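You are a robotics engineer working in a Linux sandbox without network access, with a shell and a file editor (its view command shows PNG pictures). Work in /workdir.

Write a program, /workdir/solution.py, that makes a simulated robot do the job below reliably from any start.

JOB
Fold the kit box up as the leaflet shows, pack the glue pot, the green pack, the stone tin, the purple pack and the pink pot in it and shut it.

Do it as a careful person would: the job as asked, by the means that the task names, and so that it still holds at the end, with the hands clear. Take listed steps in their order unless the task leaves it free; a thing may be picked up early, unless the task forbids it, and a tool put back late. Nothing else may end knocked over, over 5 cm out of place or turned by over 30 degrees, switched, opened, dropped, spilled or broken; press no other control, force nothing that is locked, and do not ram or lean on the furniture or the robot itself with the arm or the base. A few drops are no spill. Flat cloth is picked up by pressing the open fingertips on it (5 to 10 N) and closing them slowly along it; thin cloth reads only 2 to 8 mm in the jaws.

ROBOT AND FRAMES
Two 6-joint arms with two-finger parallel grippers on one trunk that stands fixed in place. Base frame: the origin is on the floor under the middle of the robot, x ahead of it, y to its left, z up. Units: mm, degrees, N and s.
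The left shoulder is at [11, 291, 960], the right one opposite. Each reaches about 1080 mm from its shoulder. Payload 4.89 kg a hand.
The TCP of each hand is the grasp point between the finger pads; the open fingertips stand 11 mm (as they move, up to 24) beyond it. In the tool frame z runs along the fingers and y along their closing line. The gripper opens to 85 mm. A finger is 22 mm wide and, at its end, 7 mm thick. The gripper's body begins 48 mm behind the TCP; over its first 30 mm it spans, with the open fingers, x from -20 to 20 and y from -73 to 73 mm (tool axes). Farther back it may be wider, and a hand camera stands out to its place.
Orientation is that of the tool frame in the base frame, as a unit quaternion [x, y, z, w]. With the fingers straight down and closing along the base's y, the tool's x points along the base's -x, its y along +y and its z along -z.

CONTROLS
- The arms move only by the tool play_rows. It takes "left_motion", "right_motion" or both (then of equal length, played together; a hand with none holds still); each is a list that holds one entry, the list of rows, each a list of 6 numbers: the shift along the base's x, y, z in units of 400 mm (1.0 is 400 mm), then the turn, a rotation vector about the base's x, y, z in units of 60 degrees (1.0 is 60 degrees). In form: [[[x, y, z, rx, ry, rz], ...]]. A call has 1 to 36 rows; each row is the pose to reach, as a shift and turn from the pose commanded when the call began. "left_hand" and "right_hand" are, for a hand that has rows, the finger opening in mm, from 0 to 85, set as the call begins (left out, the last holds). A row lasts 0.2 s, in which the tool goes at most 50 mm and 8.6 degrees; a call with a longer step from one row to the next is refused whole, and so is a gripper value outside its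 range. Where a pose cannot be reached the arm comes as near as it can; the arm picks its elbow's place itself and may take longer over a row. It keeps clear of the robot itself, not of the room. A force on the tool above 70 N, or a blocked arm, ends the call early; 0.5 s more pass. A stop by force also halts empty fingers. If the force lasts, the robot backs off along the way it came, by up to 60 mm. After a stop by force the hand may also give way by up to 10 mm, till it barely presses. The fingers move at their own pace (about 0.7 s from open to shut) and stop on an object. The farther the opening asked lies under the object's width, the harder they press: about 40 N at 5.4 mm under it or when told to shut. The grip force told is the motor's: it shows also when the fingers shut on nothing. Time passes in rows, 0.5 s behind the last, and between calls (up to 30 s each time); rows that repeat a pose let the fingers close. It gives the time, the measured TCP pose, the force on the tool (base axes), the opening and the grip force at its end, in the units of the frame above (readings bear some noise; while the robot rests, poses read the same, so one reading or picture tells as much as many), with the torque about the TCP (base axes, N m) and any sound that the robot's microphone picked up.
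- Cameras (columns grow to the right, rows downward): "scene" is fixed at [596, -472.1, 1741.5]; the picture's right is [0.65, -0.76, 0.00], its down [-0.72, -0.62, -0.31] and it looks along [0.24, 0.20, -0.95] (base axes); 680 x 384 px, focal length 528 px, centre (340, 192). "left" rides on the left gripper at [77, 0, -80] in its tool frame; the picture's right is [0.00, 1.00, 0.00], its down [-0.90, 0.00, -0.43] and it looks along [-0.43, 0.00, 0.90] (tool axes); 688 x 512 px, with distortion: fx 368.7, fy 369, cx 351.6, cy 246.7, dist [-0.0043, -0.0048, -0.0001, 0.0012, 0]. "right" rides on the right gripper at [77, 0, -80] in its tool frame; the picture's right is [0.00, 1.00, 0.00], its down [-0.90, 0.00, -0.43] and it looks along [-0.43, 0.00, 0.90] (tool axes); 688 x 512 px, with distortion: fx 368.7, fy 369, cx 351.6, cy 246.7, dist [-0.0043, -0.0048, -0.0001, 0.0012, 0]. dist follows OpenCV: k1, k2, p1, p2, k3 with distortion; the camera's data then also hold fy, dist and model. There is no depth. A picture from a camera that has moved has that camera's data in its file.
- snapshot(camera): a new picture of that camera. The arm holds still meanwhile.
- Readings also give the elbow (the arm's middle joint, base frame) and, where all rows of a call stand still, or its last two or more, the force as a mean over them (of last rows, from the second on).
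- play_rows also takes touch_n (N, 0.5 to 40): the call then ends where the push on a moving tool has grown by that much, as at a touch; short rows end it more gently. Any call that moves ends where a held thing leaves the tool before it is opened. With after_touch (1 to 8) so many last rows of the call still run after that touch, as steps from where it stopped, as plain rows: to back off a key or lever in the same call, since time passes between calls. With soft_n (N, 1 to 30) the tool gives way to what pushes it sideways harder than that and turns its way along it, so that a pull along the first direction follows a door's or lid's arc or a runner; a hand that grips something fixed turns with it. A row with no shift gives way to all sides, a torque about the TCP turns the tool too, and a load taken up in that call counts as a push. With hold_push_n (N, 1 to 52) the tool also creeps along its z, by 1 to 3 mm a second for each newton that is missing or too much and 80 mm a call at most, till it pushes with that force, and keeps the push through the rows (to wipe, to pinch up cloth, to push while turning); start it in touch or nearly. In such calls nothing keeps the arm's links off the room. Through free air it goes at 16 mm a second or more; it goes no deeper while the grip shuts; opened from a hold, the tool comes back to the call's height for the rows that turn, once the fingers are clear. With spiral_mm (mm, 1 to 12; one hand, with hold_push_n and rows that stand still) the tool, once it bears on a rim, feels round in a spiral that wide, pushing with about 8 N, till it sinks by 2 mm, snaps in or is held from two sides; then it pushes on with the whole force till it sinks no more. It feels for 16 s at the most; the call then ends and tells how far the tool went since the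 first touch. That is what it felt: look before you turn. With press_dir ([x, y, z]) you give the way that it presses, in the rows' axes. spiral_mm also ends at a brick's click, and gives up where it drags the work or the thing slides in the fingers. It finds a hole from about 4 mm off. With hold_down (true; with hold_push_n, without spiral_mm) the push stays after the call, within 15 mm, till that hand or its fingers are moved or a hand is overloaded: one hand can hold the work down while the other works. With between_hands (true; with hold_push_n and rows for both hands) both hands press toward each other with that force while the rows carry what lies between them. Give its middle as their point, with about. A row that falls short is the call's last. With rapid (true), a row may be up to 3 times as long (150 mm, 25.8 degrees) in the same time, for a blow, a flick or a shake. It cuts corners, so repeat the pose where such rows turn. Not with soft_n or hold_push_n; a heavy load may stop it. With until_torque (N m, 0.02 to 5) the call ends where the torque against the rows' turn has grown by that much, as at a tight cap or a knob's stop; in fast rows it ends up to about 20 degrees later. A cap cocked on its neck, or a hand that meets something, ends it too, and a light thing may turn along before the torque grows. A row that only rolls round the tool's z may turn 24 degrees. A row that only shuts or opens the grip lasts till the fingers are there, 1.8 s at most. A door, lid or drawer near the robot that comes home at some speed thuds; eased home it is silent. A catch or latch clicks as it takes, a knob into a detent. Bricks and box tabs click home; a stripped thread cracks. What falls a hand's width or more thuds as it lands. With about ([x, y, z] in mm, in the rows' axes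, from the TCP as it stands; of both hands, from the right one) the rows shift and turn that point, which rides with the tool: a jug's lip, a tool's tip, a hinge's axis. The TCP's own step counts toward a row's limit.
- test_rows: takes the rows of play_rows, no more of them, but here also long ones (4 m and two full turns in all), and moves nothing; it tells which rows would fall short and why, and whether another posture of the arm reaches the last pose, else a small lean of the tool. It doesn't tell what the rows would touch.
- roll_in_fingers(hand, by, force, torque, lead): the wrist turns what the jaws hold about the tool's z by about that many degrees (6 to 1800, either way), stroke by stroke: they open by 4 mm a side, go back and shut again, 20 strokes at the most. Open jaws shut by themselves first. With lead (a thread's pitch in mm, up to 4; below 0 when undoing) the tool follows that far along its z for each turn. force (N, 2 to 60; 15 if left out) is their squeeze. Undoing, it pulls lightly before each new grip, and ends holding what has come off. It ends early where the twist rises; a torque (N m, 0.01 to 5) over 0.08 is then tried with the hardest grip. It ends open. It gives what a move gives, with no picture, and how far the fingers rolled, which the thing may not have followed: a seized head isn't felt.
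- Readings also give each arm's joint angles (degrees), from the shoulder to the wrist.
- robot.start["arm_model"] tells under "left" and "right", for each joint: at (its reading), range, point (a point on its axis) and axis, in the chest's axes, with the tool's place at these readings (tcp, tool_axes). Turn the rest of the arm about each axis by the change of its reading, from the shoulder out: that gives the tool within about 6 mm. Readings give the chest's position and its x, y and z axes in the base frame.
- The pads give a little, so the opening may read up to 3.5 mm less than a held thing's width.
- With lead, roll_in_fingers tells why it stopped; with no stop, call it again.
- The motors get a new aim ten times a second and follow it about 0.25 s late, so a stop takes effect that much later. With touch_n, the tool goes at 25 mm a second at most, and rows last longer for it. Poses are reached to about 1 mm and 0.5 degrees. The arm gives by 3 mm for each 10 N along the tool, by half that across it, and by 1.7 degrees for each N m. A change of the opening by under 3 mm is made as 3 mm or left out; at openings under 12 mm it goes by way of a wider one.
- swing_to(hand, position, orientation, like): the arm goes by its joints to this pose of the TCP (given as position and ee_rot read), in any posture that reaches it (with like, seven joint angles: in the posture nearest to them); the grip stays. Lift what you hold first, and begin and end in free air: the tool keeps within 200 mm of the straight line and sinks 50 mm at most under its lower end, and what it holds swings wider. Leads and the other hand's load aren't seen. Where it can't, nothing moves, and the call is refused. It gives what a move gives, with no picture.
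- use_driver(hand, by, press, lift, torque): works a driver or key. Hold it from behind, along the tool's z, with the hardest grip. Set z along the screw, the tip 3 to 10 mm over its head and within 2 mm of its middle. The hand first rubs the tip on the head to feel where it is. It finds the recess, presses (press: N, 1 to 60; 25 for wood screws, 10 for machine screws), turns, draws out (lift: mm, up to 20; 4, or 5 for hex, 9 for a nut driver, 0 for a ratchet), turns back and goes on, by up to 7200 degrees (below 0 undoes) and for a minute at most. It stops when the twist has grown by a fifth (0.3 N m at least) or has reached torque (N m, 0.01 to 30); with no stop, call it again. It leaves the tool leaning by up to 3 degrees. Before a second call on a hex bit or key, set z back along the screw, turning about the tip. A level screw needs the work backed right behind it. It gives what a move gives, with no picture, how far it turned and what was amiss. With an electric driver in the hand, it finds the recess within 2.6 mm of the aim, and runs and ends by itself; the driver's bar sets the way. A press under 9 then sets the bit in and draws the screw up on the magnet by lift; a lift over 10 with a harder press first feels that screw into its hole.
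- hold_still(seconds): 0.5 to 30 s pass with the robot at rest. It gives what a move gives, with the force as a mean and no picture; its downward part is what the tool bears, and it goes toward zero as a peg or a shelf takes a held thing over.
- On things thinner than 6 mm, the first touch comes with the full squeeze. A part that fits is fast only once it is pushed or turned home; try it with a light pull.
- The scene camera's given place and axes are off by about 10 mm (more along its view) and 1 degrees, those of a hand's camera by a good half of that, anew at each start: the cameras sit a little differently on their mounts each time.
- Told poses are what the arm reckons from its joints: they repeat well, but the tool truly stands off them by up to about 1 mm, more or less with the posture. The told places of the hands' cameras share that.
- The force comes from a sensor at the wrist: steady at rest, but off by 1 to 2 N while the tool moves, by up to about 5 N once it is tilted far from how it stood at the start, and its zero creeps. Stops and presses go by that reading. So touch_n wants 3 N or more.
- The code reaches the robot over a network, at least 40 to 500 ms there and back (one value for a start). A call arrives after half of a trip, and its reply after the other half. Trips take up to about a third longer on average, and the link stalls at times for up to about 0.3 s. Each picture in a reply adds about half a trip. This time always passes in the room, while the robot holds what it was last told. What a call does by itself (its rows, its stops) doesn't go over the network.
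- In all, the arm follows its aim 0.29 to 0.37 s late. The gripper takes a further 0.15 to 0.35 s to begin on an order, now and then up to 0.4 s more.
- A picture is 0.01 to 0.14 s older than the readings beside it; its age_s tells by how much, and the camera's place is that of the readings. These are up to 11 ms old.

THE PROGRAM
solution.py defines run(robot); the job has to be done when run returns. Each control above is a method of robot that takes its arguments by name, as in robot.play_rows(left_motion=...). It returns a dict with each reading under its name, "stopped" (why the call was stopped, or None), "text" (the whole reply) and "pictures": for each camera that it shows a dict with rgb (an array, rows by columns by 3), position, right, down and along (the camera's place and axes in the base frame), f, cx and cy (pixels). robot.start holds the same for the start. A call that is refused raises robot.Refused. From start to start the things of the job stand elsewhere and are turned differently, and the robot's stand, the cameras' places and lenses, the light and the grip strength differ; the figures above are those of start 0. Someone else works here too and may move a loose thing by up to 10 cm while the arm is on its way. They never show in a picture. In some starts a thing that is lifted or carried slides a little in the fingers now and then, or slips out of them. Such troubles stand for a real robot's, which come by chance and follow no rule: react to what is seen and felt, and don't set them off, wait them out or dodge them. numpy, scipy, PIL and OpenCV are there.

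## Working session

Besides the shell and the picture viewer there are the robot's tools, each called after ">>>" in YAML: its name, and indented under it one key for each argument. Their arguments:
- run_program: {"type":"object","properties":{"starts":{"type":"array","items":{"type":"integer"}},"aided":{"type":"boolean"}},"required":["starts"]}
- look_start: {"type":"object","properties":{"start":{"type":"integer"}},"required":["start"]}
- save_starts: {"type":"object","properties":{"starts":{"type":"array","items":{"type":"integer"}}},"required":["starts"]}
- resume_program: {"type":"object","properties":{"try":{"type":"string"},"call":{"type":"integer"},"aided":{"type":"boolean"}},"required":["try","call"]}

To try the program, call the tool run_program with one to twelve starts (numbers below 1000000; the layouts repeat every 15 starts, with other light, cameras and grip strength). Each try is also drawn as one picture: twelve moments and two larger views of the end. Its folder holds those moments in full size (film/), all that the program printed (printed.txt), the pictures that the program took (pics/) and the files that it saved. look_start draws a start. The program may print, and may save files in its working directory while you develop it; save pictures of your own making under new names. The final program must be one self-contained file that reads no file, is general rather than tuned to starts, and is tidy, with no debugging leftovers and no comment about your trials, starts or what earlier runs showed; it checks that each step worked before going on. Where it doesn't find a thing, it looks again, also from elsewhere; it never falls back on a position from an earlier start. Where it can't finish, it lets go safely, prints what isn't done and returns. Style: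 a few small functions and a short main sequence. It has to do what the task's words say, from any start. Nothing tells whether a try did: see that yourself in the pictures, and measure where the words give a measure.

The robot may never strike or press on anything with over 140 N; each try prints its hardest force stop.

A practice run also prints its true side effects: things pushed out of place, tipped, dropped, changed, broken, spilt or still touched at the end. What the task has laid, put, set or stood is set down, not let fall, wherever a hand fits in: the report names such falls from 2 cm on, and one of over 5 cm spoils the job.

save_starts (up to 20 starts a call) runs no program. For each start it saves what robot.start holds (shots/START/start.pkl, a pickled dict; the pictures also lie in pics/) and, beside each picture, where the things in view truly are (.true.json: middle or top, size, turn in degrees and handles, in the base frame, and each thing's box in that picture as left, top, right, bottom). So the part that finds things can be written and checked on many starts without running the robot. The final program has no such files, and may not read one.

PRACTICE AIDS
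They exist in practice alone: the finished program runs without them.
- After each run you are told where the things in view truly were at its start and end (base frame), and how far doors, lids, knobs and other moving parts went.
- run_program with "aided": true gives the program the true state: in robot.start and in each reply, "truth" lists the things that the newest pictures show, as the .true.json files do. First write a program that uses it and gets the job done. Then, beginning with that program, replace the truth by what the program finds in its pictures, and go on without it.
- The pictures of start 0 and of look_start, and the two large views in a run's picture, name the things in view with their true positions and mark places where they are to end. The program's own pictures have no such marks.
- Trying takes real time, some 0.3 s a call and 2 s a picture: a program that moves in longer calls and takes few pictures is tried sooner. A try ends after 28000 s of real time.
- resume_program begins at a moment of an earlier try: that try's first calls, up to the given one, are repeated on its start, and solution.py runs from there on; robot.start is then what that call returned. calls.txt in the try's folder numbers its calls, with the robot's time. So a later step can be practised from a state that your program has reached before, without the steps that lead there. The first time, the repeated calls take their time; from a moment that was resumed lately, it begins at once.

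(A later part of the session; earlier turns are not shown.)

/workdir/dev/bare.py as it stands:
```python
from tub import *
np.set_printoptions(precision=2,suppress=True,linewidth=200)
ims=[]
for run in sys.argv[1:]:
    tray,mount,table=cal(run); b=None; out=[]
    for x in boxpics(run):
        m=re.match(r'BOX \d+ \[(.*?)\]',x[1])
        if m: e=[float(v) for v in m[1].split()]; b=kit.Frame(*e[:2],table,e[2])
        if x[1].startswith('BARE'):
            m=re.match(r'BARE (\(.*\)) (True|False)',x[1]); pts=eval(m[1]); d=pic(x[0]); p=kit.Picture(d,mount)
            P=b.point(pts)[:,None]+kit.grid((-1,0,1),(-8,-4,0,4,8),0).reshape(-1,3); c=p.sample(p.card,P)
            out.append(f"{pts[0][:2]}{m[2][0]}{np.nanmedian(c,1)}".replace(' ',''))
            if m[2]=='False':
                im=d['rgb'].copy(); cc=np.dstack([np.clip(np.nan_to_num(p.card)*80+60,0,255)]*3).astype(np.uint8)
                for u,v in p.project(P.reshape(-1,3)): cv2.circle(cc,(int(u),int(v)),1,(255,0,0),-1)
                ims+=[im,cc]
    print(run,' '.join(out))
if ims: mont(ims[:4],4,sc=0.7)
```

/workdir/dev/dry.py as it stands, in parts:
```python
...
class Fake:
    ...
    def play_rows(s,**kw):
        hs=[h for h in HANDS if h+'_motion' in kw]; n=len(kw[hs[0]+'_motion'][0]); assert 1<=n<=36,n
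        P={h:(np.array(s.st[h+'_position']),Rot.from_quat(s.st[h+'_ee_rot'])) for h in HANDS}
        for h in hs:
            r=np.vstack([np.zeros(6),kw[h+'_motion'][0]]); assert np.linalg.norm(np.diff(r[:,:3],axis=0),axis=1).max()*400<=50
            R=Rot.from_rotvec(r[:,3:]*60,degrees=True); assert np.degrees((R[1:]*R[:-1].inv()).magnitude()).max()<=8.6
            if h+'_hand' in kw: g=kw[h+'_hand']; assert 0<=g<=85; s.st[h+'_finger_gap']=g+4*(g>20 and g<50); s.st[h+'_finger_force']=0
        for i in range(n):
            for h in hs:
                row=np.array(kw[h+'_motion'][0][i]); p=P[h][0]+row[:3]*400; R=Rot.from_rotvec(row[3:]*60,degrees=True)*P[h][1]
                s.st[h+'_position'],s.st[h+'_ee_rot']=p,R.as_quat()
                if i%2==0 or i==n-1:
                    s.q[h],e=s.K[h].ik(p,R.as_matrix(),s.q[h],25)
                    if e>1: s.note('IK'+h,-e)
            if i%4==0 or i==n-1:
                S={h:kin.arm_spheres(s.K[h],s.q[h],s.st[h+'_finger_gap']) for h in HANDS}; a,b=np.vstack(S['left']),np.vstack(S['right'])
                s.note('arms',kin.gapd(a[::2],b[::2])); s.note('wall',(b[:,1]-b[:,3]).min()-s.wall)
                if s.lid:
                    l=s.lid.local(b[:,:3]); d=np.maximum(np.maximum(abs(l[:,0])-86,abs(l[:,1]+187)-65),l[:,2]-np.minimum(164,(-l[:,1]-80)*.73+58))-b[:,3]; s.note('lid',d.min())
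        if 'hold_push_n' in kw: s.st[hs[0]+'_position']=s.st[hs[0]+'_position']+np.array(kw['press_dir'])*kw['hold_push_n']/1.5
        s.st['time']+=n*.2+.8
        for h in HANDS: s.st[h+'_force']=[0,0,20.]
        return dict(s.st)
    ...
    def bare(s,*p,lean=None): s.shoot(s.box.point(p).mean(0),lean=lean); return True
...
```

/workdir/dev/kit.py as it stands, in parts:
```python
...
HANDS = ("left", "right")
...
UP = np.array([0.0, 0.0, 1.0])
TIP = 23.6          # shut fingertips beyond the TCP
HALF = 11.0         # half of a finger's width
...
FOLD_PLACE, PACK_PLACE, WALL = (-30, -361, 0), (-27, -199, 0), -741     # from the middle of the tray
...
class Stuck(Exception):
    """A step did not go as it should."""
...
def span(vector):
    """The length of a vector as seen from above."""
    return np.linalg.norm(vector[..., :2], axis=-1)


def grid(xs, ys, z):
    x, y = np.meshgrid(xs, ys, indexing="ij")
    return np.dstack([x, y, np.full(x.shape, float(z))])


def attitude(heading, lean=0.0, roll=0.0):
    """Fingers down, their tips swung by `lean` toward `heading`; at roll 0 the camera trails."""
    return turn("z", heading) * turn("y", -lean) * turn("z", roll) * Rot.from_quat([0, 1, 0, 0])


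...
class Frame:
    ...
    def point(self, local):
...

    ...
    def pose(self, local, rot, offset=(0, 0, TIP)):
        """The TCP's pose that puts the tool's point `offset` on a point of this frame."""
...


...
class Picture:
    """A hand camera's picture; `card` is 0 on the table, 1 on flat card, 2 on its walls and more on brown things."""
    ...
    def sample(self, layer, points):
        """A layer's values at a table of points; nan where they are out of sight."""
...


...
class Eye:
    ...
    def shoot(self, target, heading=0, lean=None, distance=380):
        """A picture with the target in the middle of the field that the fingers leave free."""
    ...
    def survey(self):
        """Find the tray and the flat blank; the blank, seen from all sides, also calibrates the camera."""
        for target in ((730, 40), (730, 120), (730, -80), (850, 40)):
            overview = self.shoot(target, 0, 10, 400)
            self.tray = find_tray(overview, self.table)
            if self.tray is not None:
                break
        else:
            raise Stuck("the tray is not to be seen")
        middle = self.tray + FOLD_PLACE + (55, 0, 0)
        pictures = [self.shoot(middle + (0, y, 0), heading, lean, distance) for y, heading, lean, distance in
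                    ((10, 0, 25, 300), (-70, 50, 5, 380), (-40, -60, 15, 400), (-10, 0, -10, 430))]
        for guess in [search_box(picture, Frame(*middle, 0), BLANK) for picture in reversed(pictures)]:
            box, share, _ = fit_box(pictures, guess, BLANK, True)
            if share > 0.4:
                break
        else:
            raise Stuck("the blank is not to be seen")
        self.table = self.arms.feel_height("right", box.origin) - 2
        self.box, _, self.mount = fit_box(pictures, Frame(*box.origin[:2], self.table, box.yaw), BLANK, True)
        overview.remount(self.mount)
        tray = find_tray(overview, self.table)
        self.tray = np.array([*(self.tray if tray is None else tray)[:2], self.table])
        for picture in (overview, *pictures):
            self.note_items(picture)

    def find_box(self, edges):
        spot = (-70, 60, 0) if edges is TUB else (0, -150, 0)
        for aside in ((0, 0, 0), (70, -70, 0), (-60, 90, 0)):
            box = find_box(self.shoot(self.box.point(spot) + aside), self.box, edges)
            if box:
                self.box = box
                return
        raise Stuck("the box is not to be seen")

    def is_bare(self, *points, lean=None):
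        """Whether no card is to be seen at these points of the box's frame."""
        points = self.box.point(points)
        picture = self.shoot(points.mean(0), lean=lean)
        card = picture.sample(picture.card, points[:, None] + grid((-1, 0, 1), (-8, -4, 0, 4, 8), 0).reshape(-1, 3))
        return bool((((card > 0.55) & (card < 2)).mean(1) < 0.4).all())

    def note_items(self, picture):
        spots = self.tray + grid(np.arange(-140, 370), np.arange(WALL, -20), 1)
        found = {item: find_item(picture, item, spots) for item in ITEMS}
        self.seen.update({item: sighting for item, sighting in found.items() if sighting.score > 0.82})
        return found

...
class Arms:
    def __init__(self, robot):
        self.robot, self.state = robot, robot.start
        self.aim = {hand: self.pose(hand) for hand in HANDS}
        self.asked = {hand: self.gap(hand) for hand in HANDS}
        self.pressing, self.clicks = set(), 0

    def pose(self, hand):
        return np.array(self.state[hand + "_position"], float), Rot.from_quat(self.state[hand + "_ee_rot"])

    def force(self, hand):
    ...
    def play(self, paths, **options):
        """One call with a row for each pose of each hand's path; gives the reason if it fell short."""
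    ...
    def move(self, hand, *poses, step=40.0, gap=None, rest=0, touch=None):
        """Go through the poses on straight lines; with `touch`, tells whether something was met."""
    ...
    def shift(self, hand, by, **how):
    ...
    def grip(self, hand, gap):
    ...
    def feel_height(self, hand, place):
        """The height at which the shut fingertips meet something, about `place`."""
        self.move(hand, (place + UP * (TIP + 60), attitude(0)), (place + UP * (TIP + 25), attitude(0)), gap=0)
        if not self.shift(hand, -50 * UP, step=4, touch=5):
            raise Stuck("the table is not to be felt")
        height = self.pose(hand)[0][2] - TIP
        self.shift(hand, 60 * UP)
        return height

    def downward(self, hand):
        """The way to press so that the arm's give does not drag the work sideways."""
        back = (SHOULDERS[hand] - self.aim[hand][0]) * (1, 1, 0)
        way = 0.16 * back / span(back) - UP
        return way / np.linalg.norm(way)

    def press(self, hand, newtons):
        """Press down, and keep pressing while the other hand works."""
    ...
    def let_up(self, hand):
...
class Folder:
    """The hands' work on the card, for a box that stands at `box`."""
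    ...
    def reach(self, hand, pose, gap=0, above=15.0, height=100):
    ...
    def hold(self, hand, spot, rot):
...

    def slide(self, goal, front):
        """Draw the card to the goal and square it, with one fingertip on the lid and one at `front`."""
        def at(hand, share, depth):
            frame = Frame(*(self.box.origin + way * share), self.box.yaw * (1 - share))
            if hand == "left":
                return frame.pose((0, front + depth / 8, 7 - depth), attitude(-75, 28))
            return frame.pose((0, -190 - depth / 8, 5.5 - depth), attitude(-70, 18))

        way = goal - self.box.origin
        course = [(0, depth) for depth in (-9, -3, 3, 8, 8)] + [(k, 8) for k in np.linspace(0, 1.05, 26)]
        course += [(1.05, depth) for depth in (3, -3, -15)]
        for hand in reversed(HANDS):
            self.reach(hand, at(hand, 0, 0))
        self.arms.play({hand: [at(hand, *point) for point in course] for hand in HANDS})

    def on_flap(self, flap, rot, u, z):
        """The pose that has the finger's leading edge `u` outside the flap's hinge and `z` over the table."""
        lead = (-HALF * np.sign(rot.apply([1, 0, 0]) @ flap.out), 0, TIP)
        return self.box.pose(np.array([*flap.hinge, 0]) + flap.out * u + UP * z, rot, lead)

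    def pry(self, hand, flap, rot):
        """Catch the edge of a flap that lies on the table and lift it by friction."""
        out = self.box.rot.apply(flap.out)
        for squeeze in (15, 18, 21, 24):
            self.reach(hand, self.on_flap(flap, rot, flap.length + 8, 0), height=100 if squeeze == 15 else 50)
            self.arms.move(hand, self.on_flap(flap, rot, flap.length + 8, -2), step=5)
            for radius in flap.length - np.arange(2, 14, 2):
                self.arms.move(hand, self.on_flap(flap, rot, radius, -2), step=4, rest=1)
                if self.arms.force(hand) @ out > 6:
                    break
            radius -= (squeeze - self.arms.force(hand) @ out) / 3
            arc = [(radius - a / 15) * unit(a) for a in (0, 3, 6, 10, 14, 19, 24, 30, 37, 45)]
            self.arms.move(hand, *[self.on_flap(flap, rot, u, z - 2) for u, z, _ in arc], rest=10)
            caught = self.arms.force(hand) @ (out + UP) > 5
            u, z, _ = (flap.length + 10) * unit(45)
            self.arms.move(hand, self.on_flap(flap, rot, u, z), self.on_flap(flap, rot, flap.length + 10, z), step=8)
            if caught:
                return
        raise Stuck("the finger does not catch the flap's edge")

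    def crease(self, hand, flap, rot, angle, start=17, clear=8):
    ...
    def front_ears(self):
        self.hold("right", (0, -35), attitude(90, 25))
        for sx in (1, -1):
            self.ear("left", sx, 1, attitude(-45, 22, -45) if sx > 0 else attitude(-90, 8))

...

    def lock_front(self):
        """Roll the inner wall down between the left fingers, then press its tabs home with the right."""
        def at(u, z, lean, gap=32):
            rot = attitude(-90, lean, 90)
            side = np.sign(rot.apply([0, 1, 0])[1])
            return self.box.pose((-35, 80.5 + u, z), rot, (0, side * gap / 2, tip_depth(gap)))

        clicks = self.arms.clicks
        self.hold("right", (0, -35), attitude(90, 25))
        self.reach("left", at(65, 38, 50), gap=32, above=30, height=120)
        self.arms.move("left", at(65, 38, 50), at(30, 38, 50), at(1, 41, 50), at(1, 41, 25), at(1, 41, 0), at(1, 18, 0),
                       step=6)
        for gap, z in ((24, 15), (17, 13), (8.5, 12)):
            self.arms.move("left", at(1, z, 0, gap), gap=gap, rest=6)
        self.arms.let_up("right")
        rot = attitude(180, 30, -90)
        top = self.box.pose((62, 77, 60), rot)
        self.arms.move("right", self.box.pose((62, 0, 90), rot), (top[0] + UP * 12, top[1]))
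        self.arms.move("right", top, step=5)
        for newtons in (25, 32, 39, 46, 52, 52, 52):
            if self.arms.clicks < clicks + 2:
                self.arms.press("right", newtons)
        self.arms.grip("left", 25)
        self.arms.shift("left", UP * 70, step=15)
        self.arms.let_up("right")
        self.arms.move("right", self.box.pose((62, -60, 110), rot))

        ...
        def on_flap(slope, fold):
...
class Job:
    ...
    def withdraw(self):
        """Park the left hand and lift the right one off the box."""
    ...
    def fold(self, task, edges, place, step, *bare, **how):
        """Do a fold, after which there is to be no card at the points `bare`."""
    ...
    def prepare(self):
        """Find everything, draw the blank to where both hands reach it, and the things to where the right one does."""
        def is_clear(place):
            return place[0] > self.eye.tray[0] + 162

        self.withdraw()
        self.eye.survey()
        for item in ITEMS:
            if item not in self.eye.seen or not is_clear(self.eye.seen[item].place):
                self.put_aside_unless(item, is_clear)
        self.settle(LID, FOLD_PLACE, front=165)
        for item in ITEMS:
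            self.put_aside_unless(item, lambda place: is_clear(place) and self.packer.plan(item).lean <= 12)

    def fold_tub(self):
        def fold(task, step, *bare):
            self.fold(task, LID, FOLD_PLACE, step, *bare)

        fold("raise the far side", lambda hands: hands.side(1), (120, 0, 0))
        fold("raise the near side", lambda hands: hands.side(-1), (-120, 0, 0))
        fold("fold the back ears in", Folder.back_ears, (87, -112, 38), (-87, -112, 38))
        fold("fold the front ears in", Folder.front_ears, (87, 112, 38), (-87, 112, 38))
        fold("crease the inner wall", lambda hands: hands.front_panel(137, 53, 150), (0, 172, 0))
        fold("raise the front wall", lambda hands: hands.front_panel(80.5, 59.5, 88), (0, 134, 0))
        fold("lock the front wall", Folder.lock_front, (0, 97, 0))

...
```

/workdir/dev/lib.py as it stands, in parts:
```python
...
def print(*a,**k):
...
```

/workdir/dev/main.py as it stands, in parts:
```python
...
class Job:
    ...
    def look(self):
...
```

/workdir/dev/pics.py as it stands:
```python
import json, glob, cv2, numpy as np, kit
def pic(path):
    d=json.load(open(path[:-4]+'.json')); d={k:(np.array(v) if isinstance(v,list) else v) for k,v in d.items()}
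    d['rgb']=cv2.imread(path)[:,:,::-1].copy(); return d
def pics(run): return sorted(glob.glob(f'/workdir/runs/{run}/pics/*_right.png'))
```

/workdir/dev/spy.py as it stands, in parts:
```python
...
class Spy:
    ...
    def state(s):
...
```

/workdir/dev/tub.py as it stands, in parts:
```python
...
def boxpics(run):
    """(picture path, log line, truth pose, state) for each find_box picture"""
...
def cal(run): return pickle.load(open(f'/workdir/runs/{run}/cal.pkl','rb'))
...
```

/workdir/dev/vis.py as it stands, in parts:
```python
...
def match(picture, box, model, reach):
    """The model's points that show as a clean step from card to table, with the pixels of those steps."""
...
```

```bash
cd /workdir/dev; python3 - <<'E'
s=open('kit.py').read()
def rep(a,b,n=1):
    global s
    assert s.count(a)==n,(s.count(a),a)
    s=s.replace(a,b)
rep('''((0, 0, 0), (70, -70, 0), (-60, 90, 0))''','''((0, 0, 0), (70, -70, 0), (70, 50, 0))''')
rep('''grid((-1, 0, 1), (-8, -4, 0, 4, 8), 0).reshape(-1, 3))
        return bool((((card > 0.55) & (card < 2)).mean(1) < 0.4).all())''','''grid((-3, 0, 3), (-8, -4, 0, 4, 8), 0).reshape(-1, 3))
        return bool((((card > 0.72) & (card < 2.2)).mean(1) < 0.5).all())''')
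rep('''        self.table = self.arms.feel_height("right", box.origin) - 2
''','''        self.table = self.arms.feel_height("right", box.origin) - 2
        self.arms.move("right", (self.tray + (0, WALL + 230, 230), attitude(0)))
        self.arms.correct_height("left", self.table + 2 - self.arms.feel_height("left", box.point((0, 110, 0))))
''')
rep('''        self.robot, self.state = robot, robot.start
''','''        self.robot, self.state = robot, robot.start
        self.correction = {hand: np.zeros(3) for hand in HANDS}
''')
rep('''        return np.array(self.state[hand + "_position"], float), Rot.from_quat(self.state[hand + "_ee_rot"])
''','''        return self.state[hand + "_position"] + self.correction[hand], Rot.from_quat(self.state[hand + "_ee_rot"])

    def correct_height(self, hand, by):
        self.correction[hand] += by * UP
        self.aim[hand] = self.aim[hand][0] + by * UP, self.aim[hand][1]
''')
i=s.index('        self.move(hand, (place + UP * (TIP + 60)'); j=s.index('    def downward(self, hand):')
s=s[:i]+'''        rot = attitude(0 if hand == "right" else -45, 20)
        corner = rot.apply([HALF, 0, TIP])
        self.move(hand, (place - corner + 90 * UP, rot), (place - corner + 25 * UP, rot), gap=0)
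        if not self.shift(hand, -50 * UP, step=4, touch=5):
            raise Stuck("the table is not to be felt")
        height = self.pose(hand)[0][2] + corner[2]
        self.shift(hand, 60 * UP)
        return height

'''+s[j:]
i=s.index('    def slide(self, goal, front):'); j=s.index('    def on_flap(self, flap, rot, u, z):')
s=s[:i]+'''    def slide(self, goal, front):
        """Draw the card to the goal and square it, with one fingertip on the lid and one at `front`."""
        def at(hand, share, depth):
            frame = Frame(*(self.box.origin + (goal - self.box.origin) * share), self.box.yaw * (1 - share))
            if hand == "left":
                return frame.pose((0, front + depth / 8, 7 - depth), attitude(-75, 28))
            return frame.pose((0, -190 - depth / 8, 5.5 - depth), attitude(-70, 18))

        def course(hand):
            """The hand that has farther to go presses harder."""
            depth = 4 + 7 * ways[hand] / max(ways.values())
            shares = np.linspace(0, 1 + 2 / max(ways.values()), 26)
            return ([at(hand, 0, d) for d in (-9, -3, 3, depth, depth)] + [at(hand, share, depth) for share in shares]
                    + [at(hand, shares[-1], d) for d in (3, -3, -15)])

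        ways = {hand: span(at(hand, 1, 0)[0] - at(hand, 0, 0)[0]) for hand in HANDS}
        for hand in reversed(HANDS):
            self.reach(hand, at(hand, 0, 0))
        self.arms.play({hand: course(hand) for hand in HANDS})

'''+s[j:]
rep('''            if caught:
                return
        raise Stuck("the finger does not catch the flap's edge")
''','''            if caught:
                break
''')
i=s.index('        for gap, z in ((24, 15), (17, 13), (8.5, 12)):'); j=s.index('        self.arms.grip("left", 25)')
s=s[:i]+'''        for gap, z in ((24, 15), (17, 13), (8.5, 12)):
            self.arms.move("left", at(1, z, 0, gap), gap=gap, rest=6)
        self.arms.let_up("right")
        rot = attitude(180, 30, -90)
        self.arms.move("right", self.box.pose((62, 0, 90), rot), self.box.pose((62, 77, 72), rot))
        self.press_home(self.box.pose((62, 77, 60), rot), gap)
'''+s[j:]
rep('''        clicks = self.arms.clicks
        self.hold("right", (0, -35), attitude(90, 25))''','''        self.hold("right", (0, -35), attitude(90, 25))''')
rep('''    def lock_front(self):''','''    def press_home(self, pose, gap):
        """Press till the tabs click; a tight pinch brakes the wall, and a slack one lets the tabs miss their slots."""
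        clicks = self.arms.clicks
        for newtons in (33, 39, 46, 52):
            self.arms.let_up("right")
            self.arms.grip("left", gap)
            self.arms.move("right", pose, step=5)
            self.arms.press("right", newtons)
            if self.arms.clicks > clicks:
                break
            gap += 1.2 if self.arms.state["left_finger_force"] > 8 else -1.5

    def lock_front(self):''')
rep('''        fold("fold the back ears in", Folder.back_ears, (87, -112, 38), (-87, -112, 38))
        fold("fold the front ears in", Folder.front_ears, (87, 112, 38), (-87, 112, 38))
''','''        fold("fold the back ears in", Folder.back_ears, *[(x, -112, 38) for x in ear_places])
        fold("fold the front ears in", Folder.front_ears, *[(x, 112, 38) for x in ear_places])
''')
rep('''        fold("raise the far side",''','''        ear_places = (-107, -97, -87, 87, 97, 107)
        fold("raise the far side",''')
rep('''        self.eye.survey()
''','''        self.eye.survey()
        self.withdraw()
''')
open('kit.py','w').write(s)
E
python3 - <<'E'
import sys; sys.path.insert(0,'/workdir/dev')
from tub import *
np.set_printoptions(precision=1,suppress=True,linewidth=200)
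for run in [f'037_start{s}' for s in (30,31,32,33,34,35,40,44)]:
    tray,mount,table=cal(run); b=None; out=[]
    for x in boxpics(run):
        m=re.match(r'BOX \d+ \[(.*?)\]',x[1])
        if m: e=[float(v) for v in m[1].split()]; b=kit.Frame(*e[:2],table,e[2])
        if x[1].startswith('BARE ((87'):
            y=eval(re.match(r'BARE (\(.*\)) (True|False)',x[1])[1])[0][1]; p=kit.Picture(pic(x[0]),mount)
            for yy in ((y,112) if y<0 else (y,)):
                P=b.point([(x,yy,38) for x in (-107,-97,-87,87,97,107)])[:,None]+kit.grid((-3,0,3),(-8,-4,0,4,8),0).reshape(-1,3); c=p.sample(p.card,P)
                out.append(str(((c>.72)&(c<2.2)).mean(1)))
    print(run,*out)
E
```

```text
037_start30 [0.  0.3 0.  0.  0.  0. ] [0.1 0.3 0.  0.  0.3 0.3] [0.  0.3 0.  0.  0.  0. ]
037_start31 [0.  0.1 0.  0.  0.  0. ] [0.1 0.  0.  0.1 0.8 0.1] [0. 0. 0. 0. 0. 0.]
037_start32 [0.  0.3 0.  0.  0.  0. ] [0.2 0.1 0.  0.  0.1 0.4] [0. 0. 0. 0. 0. 0.]
037_start33 [0.  0.3 0.  0.  0.  0. ] [0.  0.  0.  0.  0.6 0.3] [0.  0.1 0.  0.  0.  0. ]
037_start34 [0.  0.3 0.  0.  0.  0. ] [0.1 0.3 0.  0.  0.3 0.3] [0. 0. 0. 0. 0. 0.]
037_start35 [0.  0.3 0.  0.  0.  0. ] [0.  0.3 0.  0.  0.7 0.3] [0.  0.1 0.  0.  0.  0. ]
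037_start40 [0.  0.3 0.  0.  0.  0. ] [0.  0.1 0.  0.  0.5 0.2] [0. 0. 0. 0. 0. 0.]
037_start44 [0. 0. 0. 0. 0. 0.] [0.3 0.  0.  0.  0.3 0.3] [0. 0. 0. 0. 0. 0.]
```

```bash
cd /workdir/dev; python3 - <<'E'
import sys; sys.path.insert(0,'/workdir/dev')
from tub import *
np.set_printoptions(precision=1,suppress=True,linewidth=200)
for run in [f'037_start{s}' for s in (30,31,32,33,34,35,40,44)]:
    tray,mount,table=cal(run); b=None; out=[]
    for x in boxpics(run):
        m=re.match(r'BOX \d+ \[(.*?)\]',x[1])
        if m: e=[float(v) for v in m[1].split()]; b=kit.Frame(*e[:2],table,e[2]); last=x[0]
        if x[1].startswith('BARE ((87'):
            y=eval(re.match(r'BARE (\(.*\)) (True|False)',x[1])[1])[0][1]
            for f in ((last,x[0]) if y<0 else (x[0],)):
                p=kit.Picture(pic(f),mount)
                P=b.point([(x,y,30) for x in (-108,-101,-94,-87,87,94,101,108)])[:,None]+kit.grid((-3,0,3),(-8,-4,0,4,8),0).reshape(-1,3); c=p.sample(p.card,P)
                out.append(''.join('%d'%min(9,v*10) for v in ((c>.72)&(c<2.7)).mean(1)))
            if y<0: out.append(re.findall(r'[RL]B=-?\d+',open(f'/workdir/runs/{run}/log.txt').read().split('raise the near side')[1])[:2])
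    print(run,*out)
E
```

```text
037_start30 69502896 00000000 ['RB=-27', 'LB=-22'] 00300000
037_start31 69604982 00300000 ['RB=-28', 'LB=-15'] 03300000
037_start32 49700697 00100000 ['RB=-24', 'LB=-26'] 00300000
037_start33 89403993 00300000 ['RB=-30', 'LB=-19'] 03000000
037_start34 49713994 00000000 ['RB=-24', 'LB=-20'] 00000000
037_start35 69402995 00000000 ['RB=-29', 'LB=-21'] 02000000
037_start40 69502994 00000000 ['RB=-29', 'LB=-19'] 00000000
037_start44 69402896 01000000 ['RB=-30', 'LB=-22'] 00000000
```

```bash
cd /workdir/dev; python3 - <<'E'
s=open('kit.py').read()
def rep(a,b,n=1):
    global s
    assert s.count(a)==n,(s.count(a),a)
    s=s.replace(a,b)
i=s.index('    def is_bare(self, *points, lean=None):'); j=s.index('    def note_items(self, picture):')
s=s[:i]+'''    def is_bare(self, *points, lean=None):
        """Whether no card is to be seen at these points of the box's frame, at a first or a second look."""
        points = self.box.point(points)
        patches = points[:, None] + grid((-3, 0, 3), (-8, -4, 0, 4, 8), 0).reshape(-1, 3)
        for aside in (0, 30):
            picture = self.shoot(points.mean(0) + (aside, 0, 0), lean=lean)
            card = picture.sample(picture.card, patches)
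            if (((card > 0.72) & (card < 2.7)).mean(1) < 0.5).all():
                return True
        return False

'''+s[j:]
rep('(-107, -97, -87, 87, 97, 107)','(-108, -101, -94, -87, 87, 94, 101, 108)')
rep('112, 38) for x','112, 30) for x',2)
open('kit.py','w').write(s)
d=open('dry.py').read()
d=d.replace("        if 'hold_push_n' in kw:","        if 'hold_push_n' in kw and len(kw[hs[0]+'_motion'][0])==8: s.st['heard']='click'\n        if 'hold_push_n' in kw:")
open('dry.py','w').write(d)
E
python3 dry.py 7f & python3 dry.py 2f; wait; stat -c '%y %n' ../runs/037_start{30,44}/{cal.pkl,log.txt}
```

```text
7 991 [(('fold the far wing', 'arms'), 14)]
2 1012 [(('fold the far wing', 'arms'), 14)]
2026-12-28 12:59:06.284302103 +0000 ../runs/037_start30/cal.pkl
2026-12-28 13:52:45.164053095 +0000 ../runs/037_start30/log.txt
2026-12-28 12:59:14.739670383 +0000 ../runs/037_start44/cal.pkl
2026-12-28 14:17:54.351181494 +0000 ../runs/037_start44/log.txt
```

>>> run_program:
  starts: [30,32,35,36,38,39,41,42,43,44]
  aided: true

```text
start 30: the program ran to its end; ended at 1238 s after 515 calls; force stops 0; side effects: none; picture: runs/038_start30/film.png
truly, at the start (base frame, mm): kit box middle [731.0, -222.0, 741.0], turned -167.0 degrees; glue pot middle [976.0, -88.0, 756.0], turned 174.0 degrees; kit box inside top [731.0, -224.0, 742.0], turned -167.0 degrees; green pack middle [1012.0, -204.0, 750.0], turned -21.0 degrees; stone tin middle [952.0, -333.0, 750.0], turned -36.0 degrees; purple pack middle [1007.0, -447.0, 751.0], turned -92.0 degrees; pink pot middle [1024.0, -365.0, 753.0], turned -96.0 degrees; brown tray middle [730.0, 153.0, 751.0], turned -90.0 degrees; kit box inner wall middle [693.0, -62.0, 741.0], turned to -0.0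 degrees (shut 90.0, open 0.0); kit box wall top middle [700.0, -90.0, 741.0], turned to -0.0 degrees (shut 90.0, open 0.0); kit box right front ear middle [597.0, -144.0, 741.0], turned to -0.0 degrees (shut 90.0, open 0.0); kit box front wall middle [706.0, -118.0, 741.0], turned to -0.0 degrees (shut 90.0, open 0.0); kit box right back ear middle [646.0, -351.0, 741.0], turned to 0.0 degrees (shut 90.0, open 0.0); ring stand middle [757.0, 296.0, 763.0], turned 0.0 degrees; kit box right side middle [621.0, -248.0, 741.0], turned to 0.0 degrees (shut 90.0, open 0.0); kit box right lid wing middle [679.0, -453.0, 741.0], turned to 0.0 degrees (shut 90.0, open 0.0)
truly, at the end (base frame, mm): kit box middle [703.0, -48.0, 741.0], turned -179.0 degrees; glue pot middle [702.0, -48.0, 759.0], turned 170.0 degrees; kit box inside top [703.0, -50.0, 742.0], turned -179.0 degrees; green pack middle [750.0, -46.0, 752.0], turned 1.0 degrees; stone tin middle [704.0, -93.0, 752.0], turned -124.0 degrees; purple pack middle [656.0, -49.0, 753.0], turned -89.0 degrees; pink pot middle [702.0, -5.0, 756.0], turned 65.0 degrees; kit box lid middle [703.0, -54.0, 791.0], turned to 93.6 degrees (shut 90.0, open 0.0); kit box right lid wing middle [623.0, -52.0, 770.0], turned to 95.1 degrees (shut 90.0, open 0.0); kit box right back ear middle [646.0, -127.0, 768.0], turned to 89.5 degrees (shut 90.0, open 0.0); kit box right side middle [617.0, -49.0, 768.0], turned to 89.5 degrees (shut 90.0, open 0.0); kit box back wall middle [704.0, -129.0, 768.0], turned to 88.6 degrees (shut 90.0, open 0.0); kit box wall top middle [702.0, 30.0, 794.0], turned to 83.3 degrees (shut 90.0, open 0.0); kit box right front ear middle [645.0, 29.0, 768.0], turned to 89.6 degrees (shut 90.0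, open 0.0); kit box left back ear middle [762.0, -125.0, 768.0], turned to 89.5 degrees (shut 90.0, open 0.0); kit box inner wall middle [702.0, 26.0, 769.0], turned to 95.8 degrees (shut 90.0, open 0.0)
truly, parts that move: kit box inner wall turns from 90 (shut) to 0 (open) degrees: -0 at the start, -0 to 140.7 on the way, 95.8 at the end; kit box wall top turns from 90 (shut) to 0 (open) degrees: -0 at the start, -0 to 84.9 on the way, 83.3 at the end; kit box right front ear turns from 90 (shut) to 0 (open) degrees: -0 at the start, -52.4 to 142 on the way, 89.6 at the end; kit box front wall turns from 90 (shut) to 0 (open) degrees: -0 at the start, -0.1 to 90.6 on the way, 89.5 at the end; kit box right back ear turns from 90 (shut) to 0 (open) degrees: 0 at the start, -52.3 to 143.8 on the way, 89.5 at the end; kit box right side turns from 90 (shut) to 0 (open) degrees: 0 at the start, 0 to 154 on the way, 89.5 at the end; kit box right lid wing turns from 90 (shut) to 0 (open) degrees: 0 at the start, 0 to 160.8 on the way, 95.1 at the end; door turns from 0 (shut) to 100 (open) degrees: 0 at the start, 0 to 0 on the way, 0 at the end
Done: move the glue pot to a better place
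Done: move the green pack to a better place
Done: move the purple pack to a better place
Done: move the pink pot to a better place
Done: raise the far side
Done: raise the near side
Done: fold the back ears in
Done: fold the front ears in
Done: crease the inner wall
Done: raise the front wall
Done: lock the front wall
Done: fold the lid's flap
Done: fold the far wing
Done: fold the near wing
Done: raise the back wall
Done: pack the glue pot
Done: pack the green pack
Done: pack the stone tin
Done: pack the purple pack
Trouble in the step 'pack the pink pot': it is not in the fingers
Done: pack the pink pot
Done: shut the lid

start 32: the program ran to its end; ended at 1139 s after 466 calls; force stops 0; side effects: none; picture: runs/038_start32/film.png
truly, at the start (base frame, mm): kit box middle [739.0, -256.0, 741.0], turned -168.0 degrees; glue pot middle [997.0, -195.0, 756.0], turned -175.0 degrees; kit box inside top [740.0, -257.0, 742.0], turned -168.0 degrees; green pack middle [911.0, -133.0, 750.0], turned -86.0 degrees; stone tin middle [928.0, -232.0, 750.0], turned 154.0 degrees; purple pack middle [977.0, -355.0, 751.0], turned 47.0 degrees; pink pot middle [965.0, -437.0, 753.0], turned -93.0 degrees; brown tray middle [730.0, 103.0, 751.0], turned -90.0 degrees; kit box inner wall middle [705.0, -95.0, 741.0], turned to -0.0 degrees (shut 90.0, open 0.0); kit box right lid wing middle [683.0, -485.0, 741.0], turned to 0.0 degrees (shut 90.0, open 0.0); kit box wall top middle [711.0, -123.0, 741.0], turned to -0.0 degrees (shut 90.0, open 0.0); kit box right back ear middle [651.0, -383.0, 741.0], turned to 0.0 degrees (shut 90.0, open 0.0); kit box right front ear middle [607.0, -174.0, 741.0], turned to -0.0 degrees (shut 90.0, open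 0.0); kit box front wall middle [717.0, -151.0, 741.0], turned to -0.0 degrees (shut 90.0, open 0.0); kit box right side middle [629.0, -279.0, 741.0], turned to 0.0 degrees (shut 90.0, open 0.0); ring stand middle [757.0, 247.0, 763.0], turned 0.0 degrees
truly, at the end (base frame, mm): kit box middle [701.0, -95.0, 741.0], turned -179.0 degrees; kit box inside top [701.0, -96.0, 742.0], turned -179.0 degrees; green pack middle [748.0, -95.0, 752.0], turned -89.0 degrees; purple pack middle [654.0, -96.0, 753.0], turned 91.0 degrees; pink pot middle [700.0, -53.0, 756.0], turned -3.0 degrees; kit box lid middle [701.0, -100.0, 791.0], turned to 93.3 degrees (shut 90.0, open 0.0); kit box right lid wing middle [622.0, -98.0, 770.0], turned to 96.7 degrees (shut 90.0, open 0.0); kit box right back ear middle [645.0, -173.0, 768.0], turned to 89.5 degrees (shut 90.0, open 0.0); kit box right side middle [615.0, -96.0, 768.0], turned to 89.5 degrees (shut 90.0, open 0.0); kit box back wall middle [702.0, -176.0, 768.0], turned to 88.9 degrees (shut 90.0, open 0.0); kit box wall top middle [700.0, -17.0, 794.0], turned to 83.7 degrees (shut 90.0, open 0.0); kit box right front ear middle [643.0, -18.0, 768.0], turned to 89.6 degrees (shut 90.0, open 0.0); kit box left back ear middle [760.0, -172.0, 768.0], turned to 89.5 degrees (shut 90.0, open 0.0); kit box inner wall middle [701.0, -20.0, 769.0], turned to 95.5 degrees (shut 90.0, open 0.0); kit box lid flap middle [701.0, -24.0, 766.0], turned to 86.7 degrees (shut 90.0, open 0.0); kit box front wall middle [700.0, -14.0, 768.0], turned to 89.5 degrees (shut 90.0, open 0.0)
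truly, parts that move: kit box inner wall turns from 90 (shut) to 0 (open) degrees: -0 at the start, -0 to 140.4 on the way, 95.5 at the end; kit box right lid wing turns from 90 (shut) to 0 (open) degrees: 0 at the start, 0 to 163.5 on the way, 96.7 at the end; kit box wall top turns from 90 (shut) to 0 (open) degrees: -0 at the start, -0.4 to 85.1 on the way, 83.7 at the end; kit box right back ear turns from 90 (shut) to 0 (open) degrees: 0 at the start, -47.6 to 143.8 on the way, 89.5 at the end; kit box right front ear turns from 90 (shut) to 0 (open) degrees: -0 at the start, -47.7 to 140.9 on the way, 89.6 at the end; kit box front wall turns from 90 (shut) to 0 (open) degrees: -0 at the start, -0.1 to 90.5 on the way, 89.5 at the end; kit box right side turns from 90 (shut) to 0 (open) degrees: 0 at the start, -0.1 to 152.8 on the way, 89.5 at the end; kit box lid turns from 90 (shut) to 0 (open) degrees: 0 at the start, -1.2 to 93.3 on the way, 93.3 at the end
Done: move the glue pot to a better place
Done: raise the far side
Done: raise the near side
Done: fold the back ears in
Done: fold the front ears in
Done: crease the inner wall
Done: raise the front wall
Done: lock the front wall
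Done: fold the lid's flap
Done: fold the far wing
Done: fold the near wing
Done: raise the back wall
Done: pack the glue pot
Done: pack the green pack
Done: pack the stone tin
Done: pack the purple pack
Done: pack the pink pot
Done: shut the lid

start 35: the program ran to its end; ended at 1235 s after 510 calls; force stops 0; side effects: none; picture: runs/038_start35/film.png
truly, at the start (base frame, mm): kit box middle [772.0, -244.0, 741.0], turned 175.0 degrees; glue pot middle [980.0, -159.0, 756.0], turned -105.0 degrees; kit box inside top [772.0, -245.0, 742.0], turned 175.0 degrees; green pack middle [974.0, -265.0, 750.0], turned -84.0 degrees; stone tin middle [1004.0, -399.0, 750.0], turned -106.0 degrees; purple pack middle [838.0, 7.0, 751.0], turned -62.0 degrees; pink pot middle [947.0, -470.0, 753.0], turned 86.0 degrees; kit box right lid wing middle [650.0, -446.0, 741.0], turned to 0.0 degrees (shut 90.0, open 0.0); kit box right back ear middle [651.0, -339.0, 741.0], turned to 0.0 degrees (shut 90.0, open 0.0); kit box lid middle [753.0, -452.0, 741.0], turned to 0.0 degrees (shut 90.0, open 0.0); kit box back wall middle [762.0, -350.0, 741.0], turned to -0.0 degrees (shut 90.0, open 0.0); kit box right side middle [660.0, -233.0, 741.0], turned to -0.0 degrees (shut 90.0, open 0.0); kit box lid flap middle [744.0, -550.0, 741.0], turned to 0.0 degrees (shut 90.0, open 0.0); brown tray middle [730.0, 153.0, 751.0], turned -90.0 degrees; kit box left lid wing middle [855.0, -465.0, 741.0], turned to 0.0 degrees (shut 90.0, open 0.0); kit box right front ear middle [671.0, -127.0, 741.0], turned to -0.0 degrees (shut 90.0, open 0.0)
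truly, at the end (base frame, mm): kit box middle [702.0, -48.0, 741.0], turned -179.0 degrees; glue pot middle [702.0, -49.0, 759.0], turned -101.0 degrees; kit box inside top [702.0, -49.0, 742.0], turned -179.0 degrees; green pack middle [749.0, -48.0, 752.0], turned -89.0 degrees; stone tin middle [703.0, -94.0, 752.0], turned 165.0 degrees; purple pack middle [653.0, -50.0, 753.0], turned 1.0 degrees; pink pot middle [702.0, -8.0, 756.0], turned 176.0 degrees; kit box lid middle [702.0, -54.0, 791.0], turned to 93.9 degrees (shut 90.0, open 0.0); kit box right lid wing middle [622.0, -52.0, 771.0], turned to 95.6 degrees (shut 90.0, open 0.0); kit box right back ear middle [646.0, -126.0, 768.0], turned to 89.6 degrees (shut 90.0, open 0.0); kit box right side middle [616.0, -49.0, 768.0], turned to 89.5 degrees (shut 90.0, open 0.0); kit box back wall middle [703.0, -129.0, 768.0], turned to 87.8 degrees (shut 90.0, open 0.0); kit box wall top middle [701.0, 30.0, 794.0], turned to 84.8 degrees (shut 90.0, open 0.0); kit box right front ear middle [644.0, 29.0, 768.0], turned to 89.6 degrees (shut 90.0, open 0.0); kit box left back ear middle [761.0, -125.0, 768.0], turned to 89.6 degrees (shut 90.0, open 0.0); kit box lid flap middle [701.0, 23.0, 767.0], turned to 85.9 degrees (shut 90.0, open 0.0)
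truly, parts that move: kit box right lid wing turns from 90 (shut) to 0 (open) degrees: 0 at the start, 0 to 161.5 on the way, 95.6 at the end; kit box right back ear turns from 90 (shut) to 0 (open) degrees: 0 at the start, -51.3 to 143.3 on the way, 89.6 at the end; kit box lid turns from 90 (shut) to 0 (open) degrees: 0 at the start, -1.2 to 93.9 on the way, 93.9 at the end; kit box back wall turns from 90 (shut) to 0 (open) degrees: -0 at the start, -1.2 to 90.5 on the way, 87.8 at the end; kit box right side turns from 90 (shut) to 0 (open) degrees: -0 at the start, -0.1 to 153.7 on the way, 89.5 at the end; kit box lid flap turns from 90 (shut) to 0 (open) degrees: 0 at the start, 0 to 107.5 on the way, 85.9 at the end; kit box left lid wing turns from 90 (shut) to 0 (open) degrees: 0 at the start, 0 to 163 on the way, 96.4 at the end; kit box right front ear turns from 90 (shut) to 0 (open) degrees: -0 at the start, -51.4 to 139.6 on the way, 89.6 at the end
Done: move the purple pack to a better place
Done: move the pink pot to a better place
Done: raise the far side
Done: raise the near side
Done: fold the back ears in
Done: fold the front ears in
Done: crease the inner wall
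Done: raise the front wall
Done: lock the front wall
Done: fold the lid's flap
Done: fold the far wing
Done: fold the near wing
Done: raise the back wall
Trouble in the step 'pack the glue pot': it is not in the fingers
Done: pack the glue pot
Done: pack the green pack
Done: pack the stone tin
Trouble in the step 'pack the purple pack': it is not in the fingers
Done: pack the purple pack
Done: pack the pink pot
Done: shut the lid

start 36: the program ran to its end; ended at 1132 s after 482 calls; force stops 0; side effects: none; picture: runs/038_start36/film.png
truly, at the start (base frame, mm): kit box middle [752.0, -202.0, 741.0], turned 164.0 degrees; glue pot middle [951.0, -87.0, 756.0], turned 11.0 degrees; kit box inside top [752.0, -203.0, 742.0], turned 164.0 degrees; green pack middle [952.0, -223.0, 750.0], turned -36.0 degrees; stone tin middle [917.0, -326.0, 750.0], turned -101.0 degrees; purple pack middle [1004.0, -362.0, 751.0], turned 66.0 degrees; pink pot middle [976.0, -464.0, 753.0], turned -27.0 degrees; brown tray middle [730.0, 153.0, 751.0], turned -90.0 degrees; kit box right front ear middle [673.0, -68.0, 741.0], turned to -0.0 degrees (shut 90.0, open 0.0); kit box inner wall middle [797.0, -43.0, 741.0], turned to -0.0 degrees (shut 90.0, open 0.0); kit box wall top middle [789.0, -71.0, 741.0], turned to -0.0 degrees (shut 90.0, open 0.0); kit box front wall middle [781.0, -99.0, 741.0], turned to -0.0 degrees (shut 90.0, open 0.0); kit box right side middle [644.0, -171.0, 741.0], turned to -0.0 degrees (shut 90.0, open 0.0); ring stand middle [757.0, 296.0, 763.0], turned 0.0 degrees; kit box right lid wing middle [595.0, -379.0, 741.0], turned to 0.0 degrees (shut 90.0, open 0.0); kit box right back ear middle [615.0, -273.0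, 741.0], turned to 0.0 degrees (shut 90.0, open 0.0)
truly, at the end (base frame, mm): kit box middle [702.0, -47.0, 741.0], turned -180.0 degrees; glue pot middle [702.0, -48.0, 759.0], turned 12.0 degrees; kit box inside top [703.0, -49.0, 742.0], turned -180.0 degrees; stone tin middle [702.0, -93.0, 752.0], turned 170.0 degrees; kit box lid middle [703.0, -53.0, 791.0], turned to 92.8 degrees (shut 90.0, open 0.0); kit box right lid wing middle [622.0, -50.0, 771.0], turned to 95.7 degrees (shut 90.0, open 0.0); kit box right back ear middle [645.0, -126.0, 768.0], turned to 89.6 degrees (shut 90.0, open 0.0); kit box right side middle [616.0, -48.0, 768.0], turned to 89.4 degrees (shut 90.0, open 0.0); kit box back wall middle [703.0, -128.0, 768.0], turned to 89.1 degrees (shut 90.0, open 0.0); kit box wall top middle [702.0, 31.0, 794.0], turned to 83.6 degrees (shut 90.0, open 0.0); kit box right front ear middle [645.0, 30.0, 768.0], turned to 89.6 degrees (shut 90.0, open 0.0); kit box inner wall middle [702.0, 27.0, 769.0], turned to 95.6 degrees (shut 90.0, open 0.0); kit box lid flap middle [702.0, 24.0, 767.0], turned to 87.3 degrees (shut 90.0, open 0.0); kit box front wall middle [702.0, 33.0, 768.0], turned to 89.5 degrees (shut 90.0, open 0.0); kit box left side middle [789.0, -47.0, 768.0], turned to 89.4 degrees (shut 90.0, open 0.0); kit box left front ear middle [759.0, 31.0, 768.0], turned to 89.6 degrees (shut 90.0, open 0.0)
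truly, parts that move: kit box right front ear turns from 90 (shut) to 0 (open) degrees: -0 at the start, -53.9 to 141.6 on the way, 89.6 at the end; kit box inner wall turns from 90 (shut) to 0 (open) degrees: -0 at the start, -0 to 141.3 on the way, 95.6 at the end; kit box wall top turns from 90 (shut) to 0 (open) degrees: -0 at the start, -0 to 85.2 on the way, 83.6 at the end; kit box front wall turns from 90 (shut) to 0 (open) degrees: -0 at the start, -0.1 to 90.5 on the way, 89.5 at the end; kit box right side turns from 90 (shut) to 0 (open) degrees: -0 at the start, -0.1 to 154.4 on the way, 89.4 at the end; kit box right lid wing turns from 90 (shut) to 0 (open) degrees: 0 at the start, 0 to 162.1 on the way, 95.7 at the end; kit box right back ear turns from 90 (shut) to 0 (open) degrees: 0 at the start, -53.8 to 142.7 on the way, 89.6 at the end; kit box lid turns from 90 (shut) to 0 (open) degrees: 0 at the start, -1.2 to 92.8 on the way, 92.8 at the end
Done: move the pink pot to a better place
Done: raise the far side
Done: raise the near side
Done: fold the back ears in
Done: fold the front ears in
Done: crease the inner wall
Done: raise the front wall
Done: lock the front wall
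Done: fold the lid's flap
Done: fold the far wing
Done: fold the near wing
Done: raise the back wall
Done: pack the glue pot
Done: pack the green pack
Trouble in the step 'pack the stone tin': it is not in the fingers
Done: pack the stone tin
Done: pack the purple pack
Done: pack the pink pot
Done: shut the lid

start 38: the program ran to its end; ended at 1231 s after 525 calls; force stops 0; side effects: none; picture: runs/038_start38/film.png
truly, at the start (base frame, mm): kit box middle [770.0, -181.0, 741.0], turned -179.0 degrees; glue pot middle [998.0, -252.0, 756.0], turned -6.0 degrees; kit box inside top [770.0, -183.0, 742.0], turned -179.0 degrees; green pack middle [976.0, -12.0, 750.0], turned -26.0 degrees; stone tin middle [972.0, -166.0, 750.0], turned -90.0 degrees; purple pack middle [991.0, -424.0, 751.0], turned -84.0 degrees; pink pot middle [924.0, -481.0, 753.0], turned 131.0 degrees; kit box right lid wing middle [673.0, -397.0, 741.0], turned to 0.0 degrees (shut 90.0, open 0.0); kit box right front ear middle [656.0, -77.0, 741.0], turned to -0.0 degrees (shut 90.0, open 0.0); kit box right back ear middle [661.0, -290.0, 741.0], turned to 0.0 degrees (shut 90.0, open 0.0); kit box inner wall middle [767.0, -16.0, 741.0], turned to -0.0 degrees (shut 90.0, open 0.0); brown tray middle [730.0, 153.0, 751.0], turned -90.0 degrees; kit box wall top middle [767.0, -45.0, 741.0], turned to -0.0 degrees (shut 90.0, open 0.0); kit box front wall middle [768.0, -74.0, 741.0], turned to -0.0 degrees (shut 90.0, open 0.0); kit box lid middle [775.0, -391.0, 741.0], turned to 0.0 degrees (shut 90.0, open 0.0); kit box right side middle [658.0, -184.0, 741.0], turned to -0.0 degrees (shut 90.0, open 0.0)
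truly, at the end (base frame, mm): kit box middle [702.0, -45.0, 741.0], turned -179.0 degrees; kit box inside top [702.0, -47.0, 742.0], turned -179.0 degrees; green pack middle [748.0, -44.0, 752.0], turned 0.0 degrees; stone tin middle [702.0, -90.0, 752.0], turned -179.0 degrees; purple pack middle [655.0, -45.0, 753.0], turned -90.0 degrees; kit box lid middle [702.0, -49.0, 791.0], turned to 91.8 degrees (shut 90.0, open 0.0); kit box right lid wing middle [622.0, -47.0, 771.0], turned to 95.4 degrees (shut 90.0, open 0.0); kit box right back ear middle [645.0, -124.0, 768.0], turned to 89.6 degrees (shut 90.0, open 0.0); kit box right side middle [615.0, -46.0, 768.0], turned to 89.4 degrees (shut 90.0, open 0.0); kit box back wall middle [703.0, -126.0, 768.0], turned to 90.0 degrees (shut 90.0, open 0.0); kit box wall top middle [701.0, 33.0, 794.0], turned to 88.1 degrees (shut 90.0, open 0.0); kit box right front ear middle [644.0, 32.0, 768.0], turned to 89.6 degrees (shut 90.0, open 0.0); kit box left back ear middle [761.0, -122.0, 768.0], turned to 89.6 degrees (shut 90.0, open 0.0); kit box lid flap middle [701.0, 27.0, 767.0], turned to 88.4 degrees (shut 90.0, open 0.0); kit box inner wall middle [701.0, 30.0, 768.0], turned to 91.1 degrees (shut 90.0, open 0.0); kit box front wall middle [701.0, 36.0, 768.0], turned to 89.5 degrees (shut 90.0, open 0.0)
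truly, parts that move: kit box right lid wing turns from 90 (shut) to 0 (open) degrees: 0 at the start, 0 to 160.9 on the way, 95.4 at the end; kit box right front ear turns from 90 (shut) to 0 (open) degrees: -0 at the start, -53.5 to 142.3 on the way, 89.6 at the end; kit box right back ear turns from 90 (shut) to 0 (open) degrees: 0 at the start, -53.4 to 142.6 on the way, 89.6 at the end; kit box inner wall turns from 90 (shut) to 0 (open) degrees: -0 at the start, -0 to 142.3 on the way, 91.1 at the end; kit box wall top turns from 90 (shut) to 0 (open) degrees: -0 at the start, -0 to 89.9 on the way, 88.1 at the end; kit box front wall turns from 90 (shut) to 0 (open) degrees: -0 at the start, -0 to 90.5 on the way, 89.5 at the end; kit box lid turns from 90 (shut) to 0 (open) degrees: 0 at the start, -1.3 to 91.8 on the way, 91.8 at the end; kit box right side turns from 90 (shut) to 0 (open) degrees: -0 at the start, -0.1 to 154.3 on the way, 89.4 at the end
Done: move the green pack to a better place
Done: move the purple pack to a better place
Done: move the pink pot to a better place
Done: raise the far side
Done: raise the near side
Done: fold the back ears in
Done: fold the front ears in
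Done: crease the inner wall
Done: raise the front wall
Done: lock the front wall
Done: fold the lid's flap
Done: fold the far wing
Done: fold the near wing
Done: raise the back wall
Done: pack the glue pot
Done: pack the green pack
Done: pack the stone tin
Done: pack the purple pack
Done: pack the pink pot
Done: shut the lid

start 39: the program ran to its end; ended at 1264 s after 521 calls; force stops 0; side effects: none; picture: runs/038_start39/film.png
truly, at the start (base frame, mm): kit box middle [743.0, -200.0, 741.0], turned -159.0 degrees; glue pot middle [953.0, -80.0, 756.0], turned 100.0 degrees; kit box inside top [743.0, -202.0, 742.0], turned -159.0 degrees; green pack middle [991.0, -169.0, 750.0], turned 55.0 degrees; stone tin middle [988.0, -246.0, 750.0], turned -73.0 degrees; purple pack middle [977.0, -320.0, 751.0], turned -82.0 degrees; pink pot middle [980.0, -442.0, 753.0], turned 96.0 degrees; kit box right side middle [638.0, -241.0, 741.0], turned to 0.0 degrees (shut 90.0, open 0.0); kit box right back ear middle [677.0, -340.0, 741.0], turned to 0.0 degrees (shut 90.0, open 0.0); kit box right front ear middle [599.0, -142.0, 741.0], turned to -0.0 degrees (shut 90.0, open 0.0); kit box inner wall middle [683.0, -47.0, 741.0], turned to -0.0 degrees (shut 90.0, open 0.0); kit box right lid wing middle [725.0, -436.0, 741.0], turned to 0.0 degrees (shut 90.0, open 0.0); brown tray middle [730.0, 153.0, 751.0], turned -90.0 degrees; kit box wall top middle [693.0, -74.0, 741.0], turned to -0.0 degrees (shut 90.0, open 0.0); kit box front wall middle [704.0, -101.0, 741.0], turned to -0.0 degrees (shut 90.0, open 0.0); kit box back wall middle [782.0, -300.0, 741.0], turned to -0.0 degrees (shut 90.0, open 0.0)
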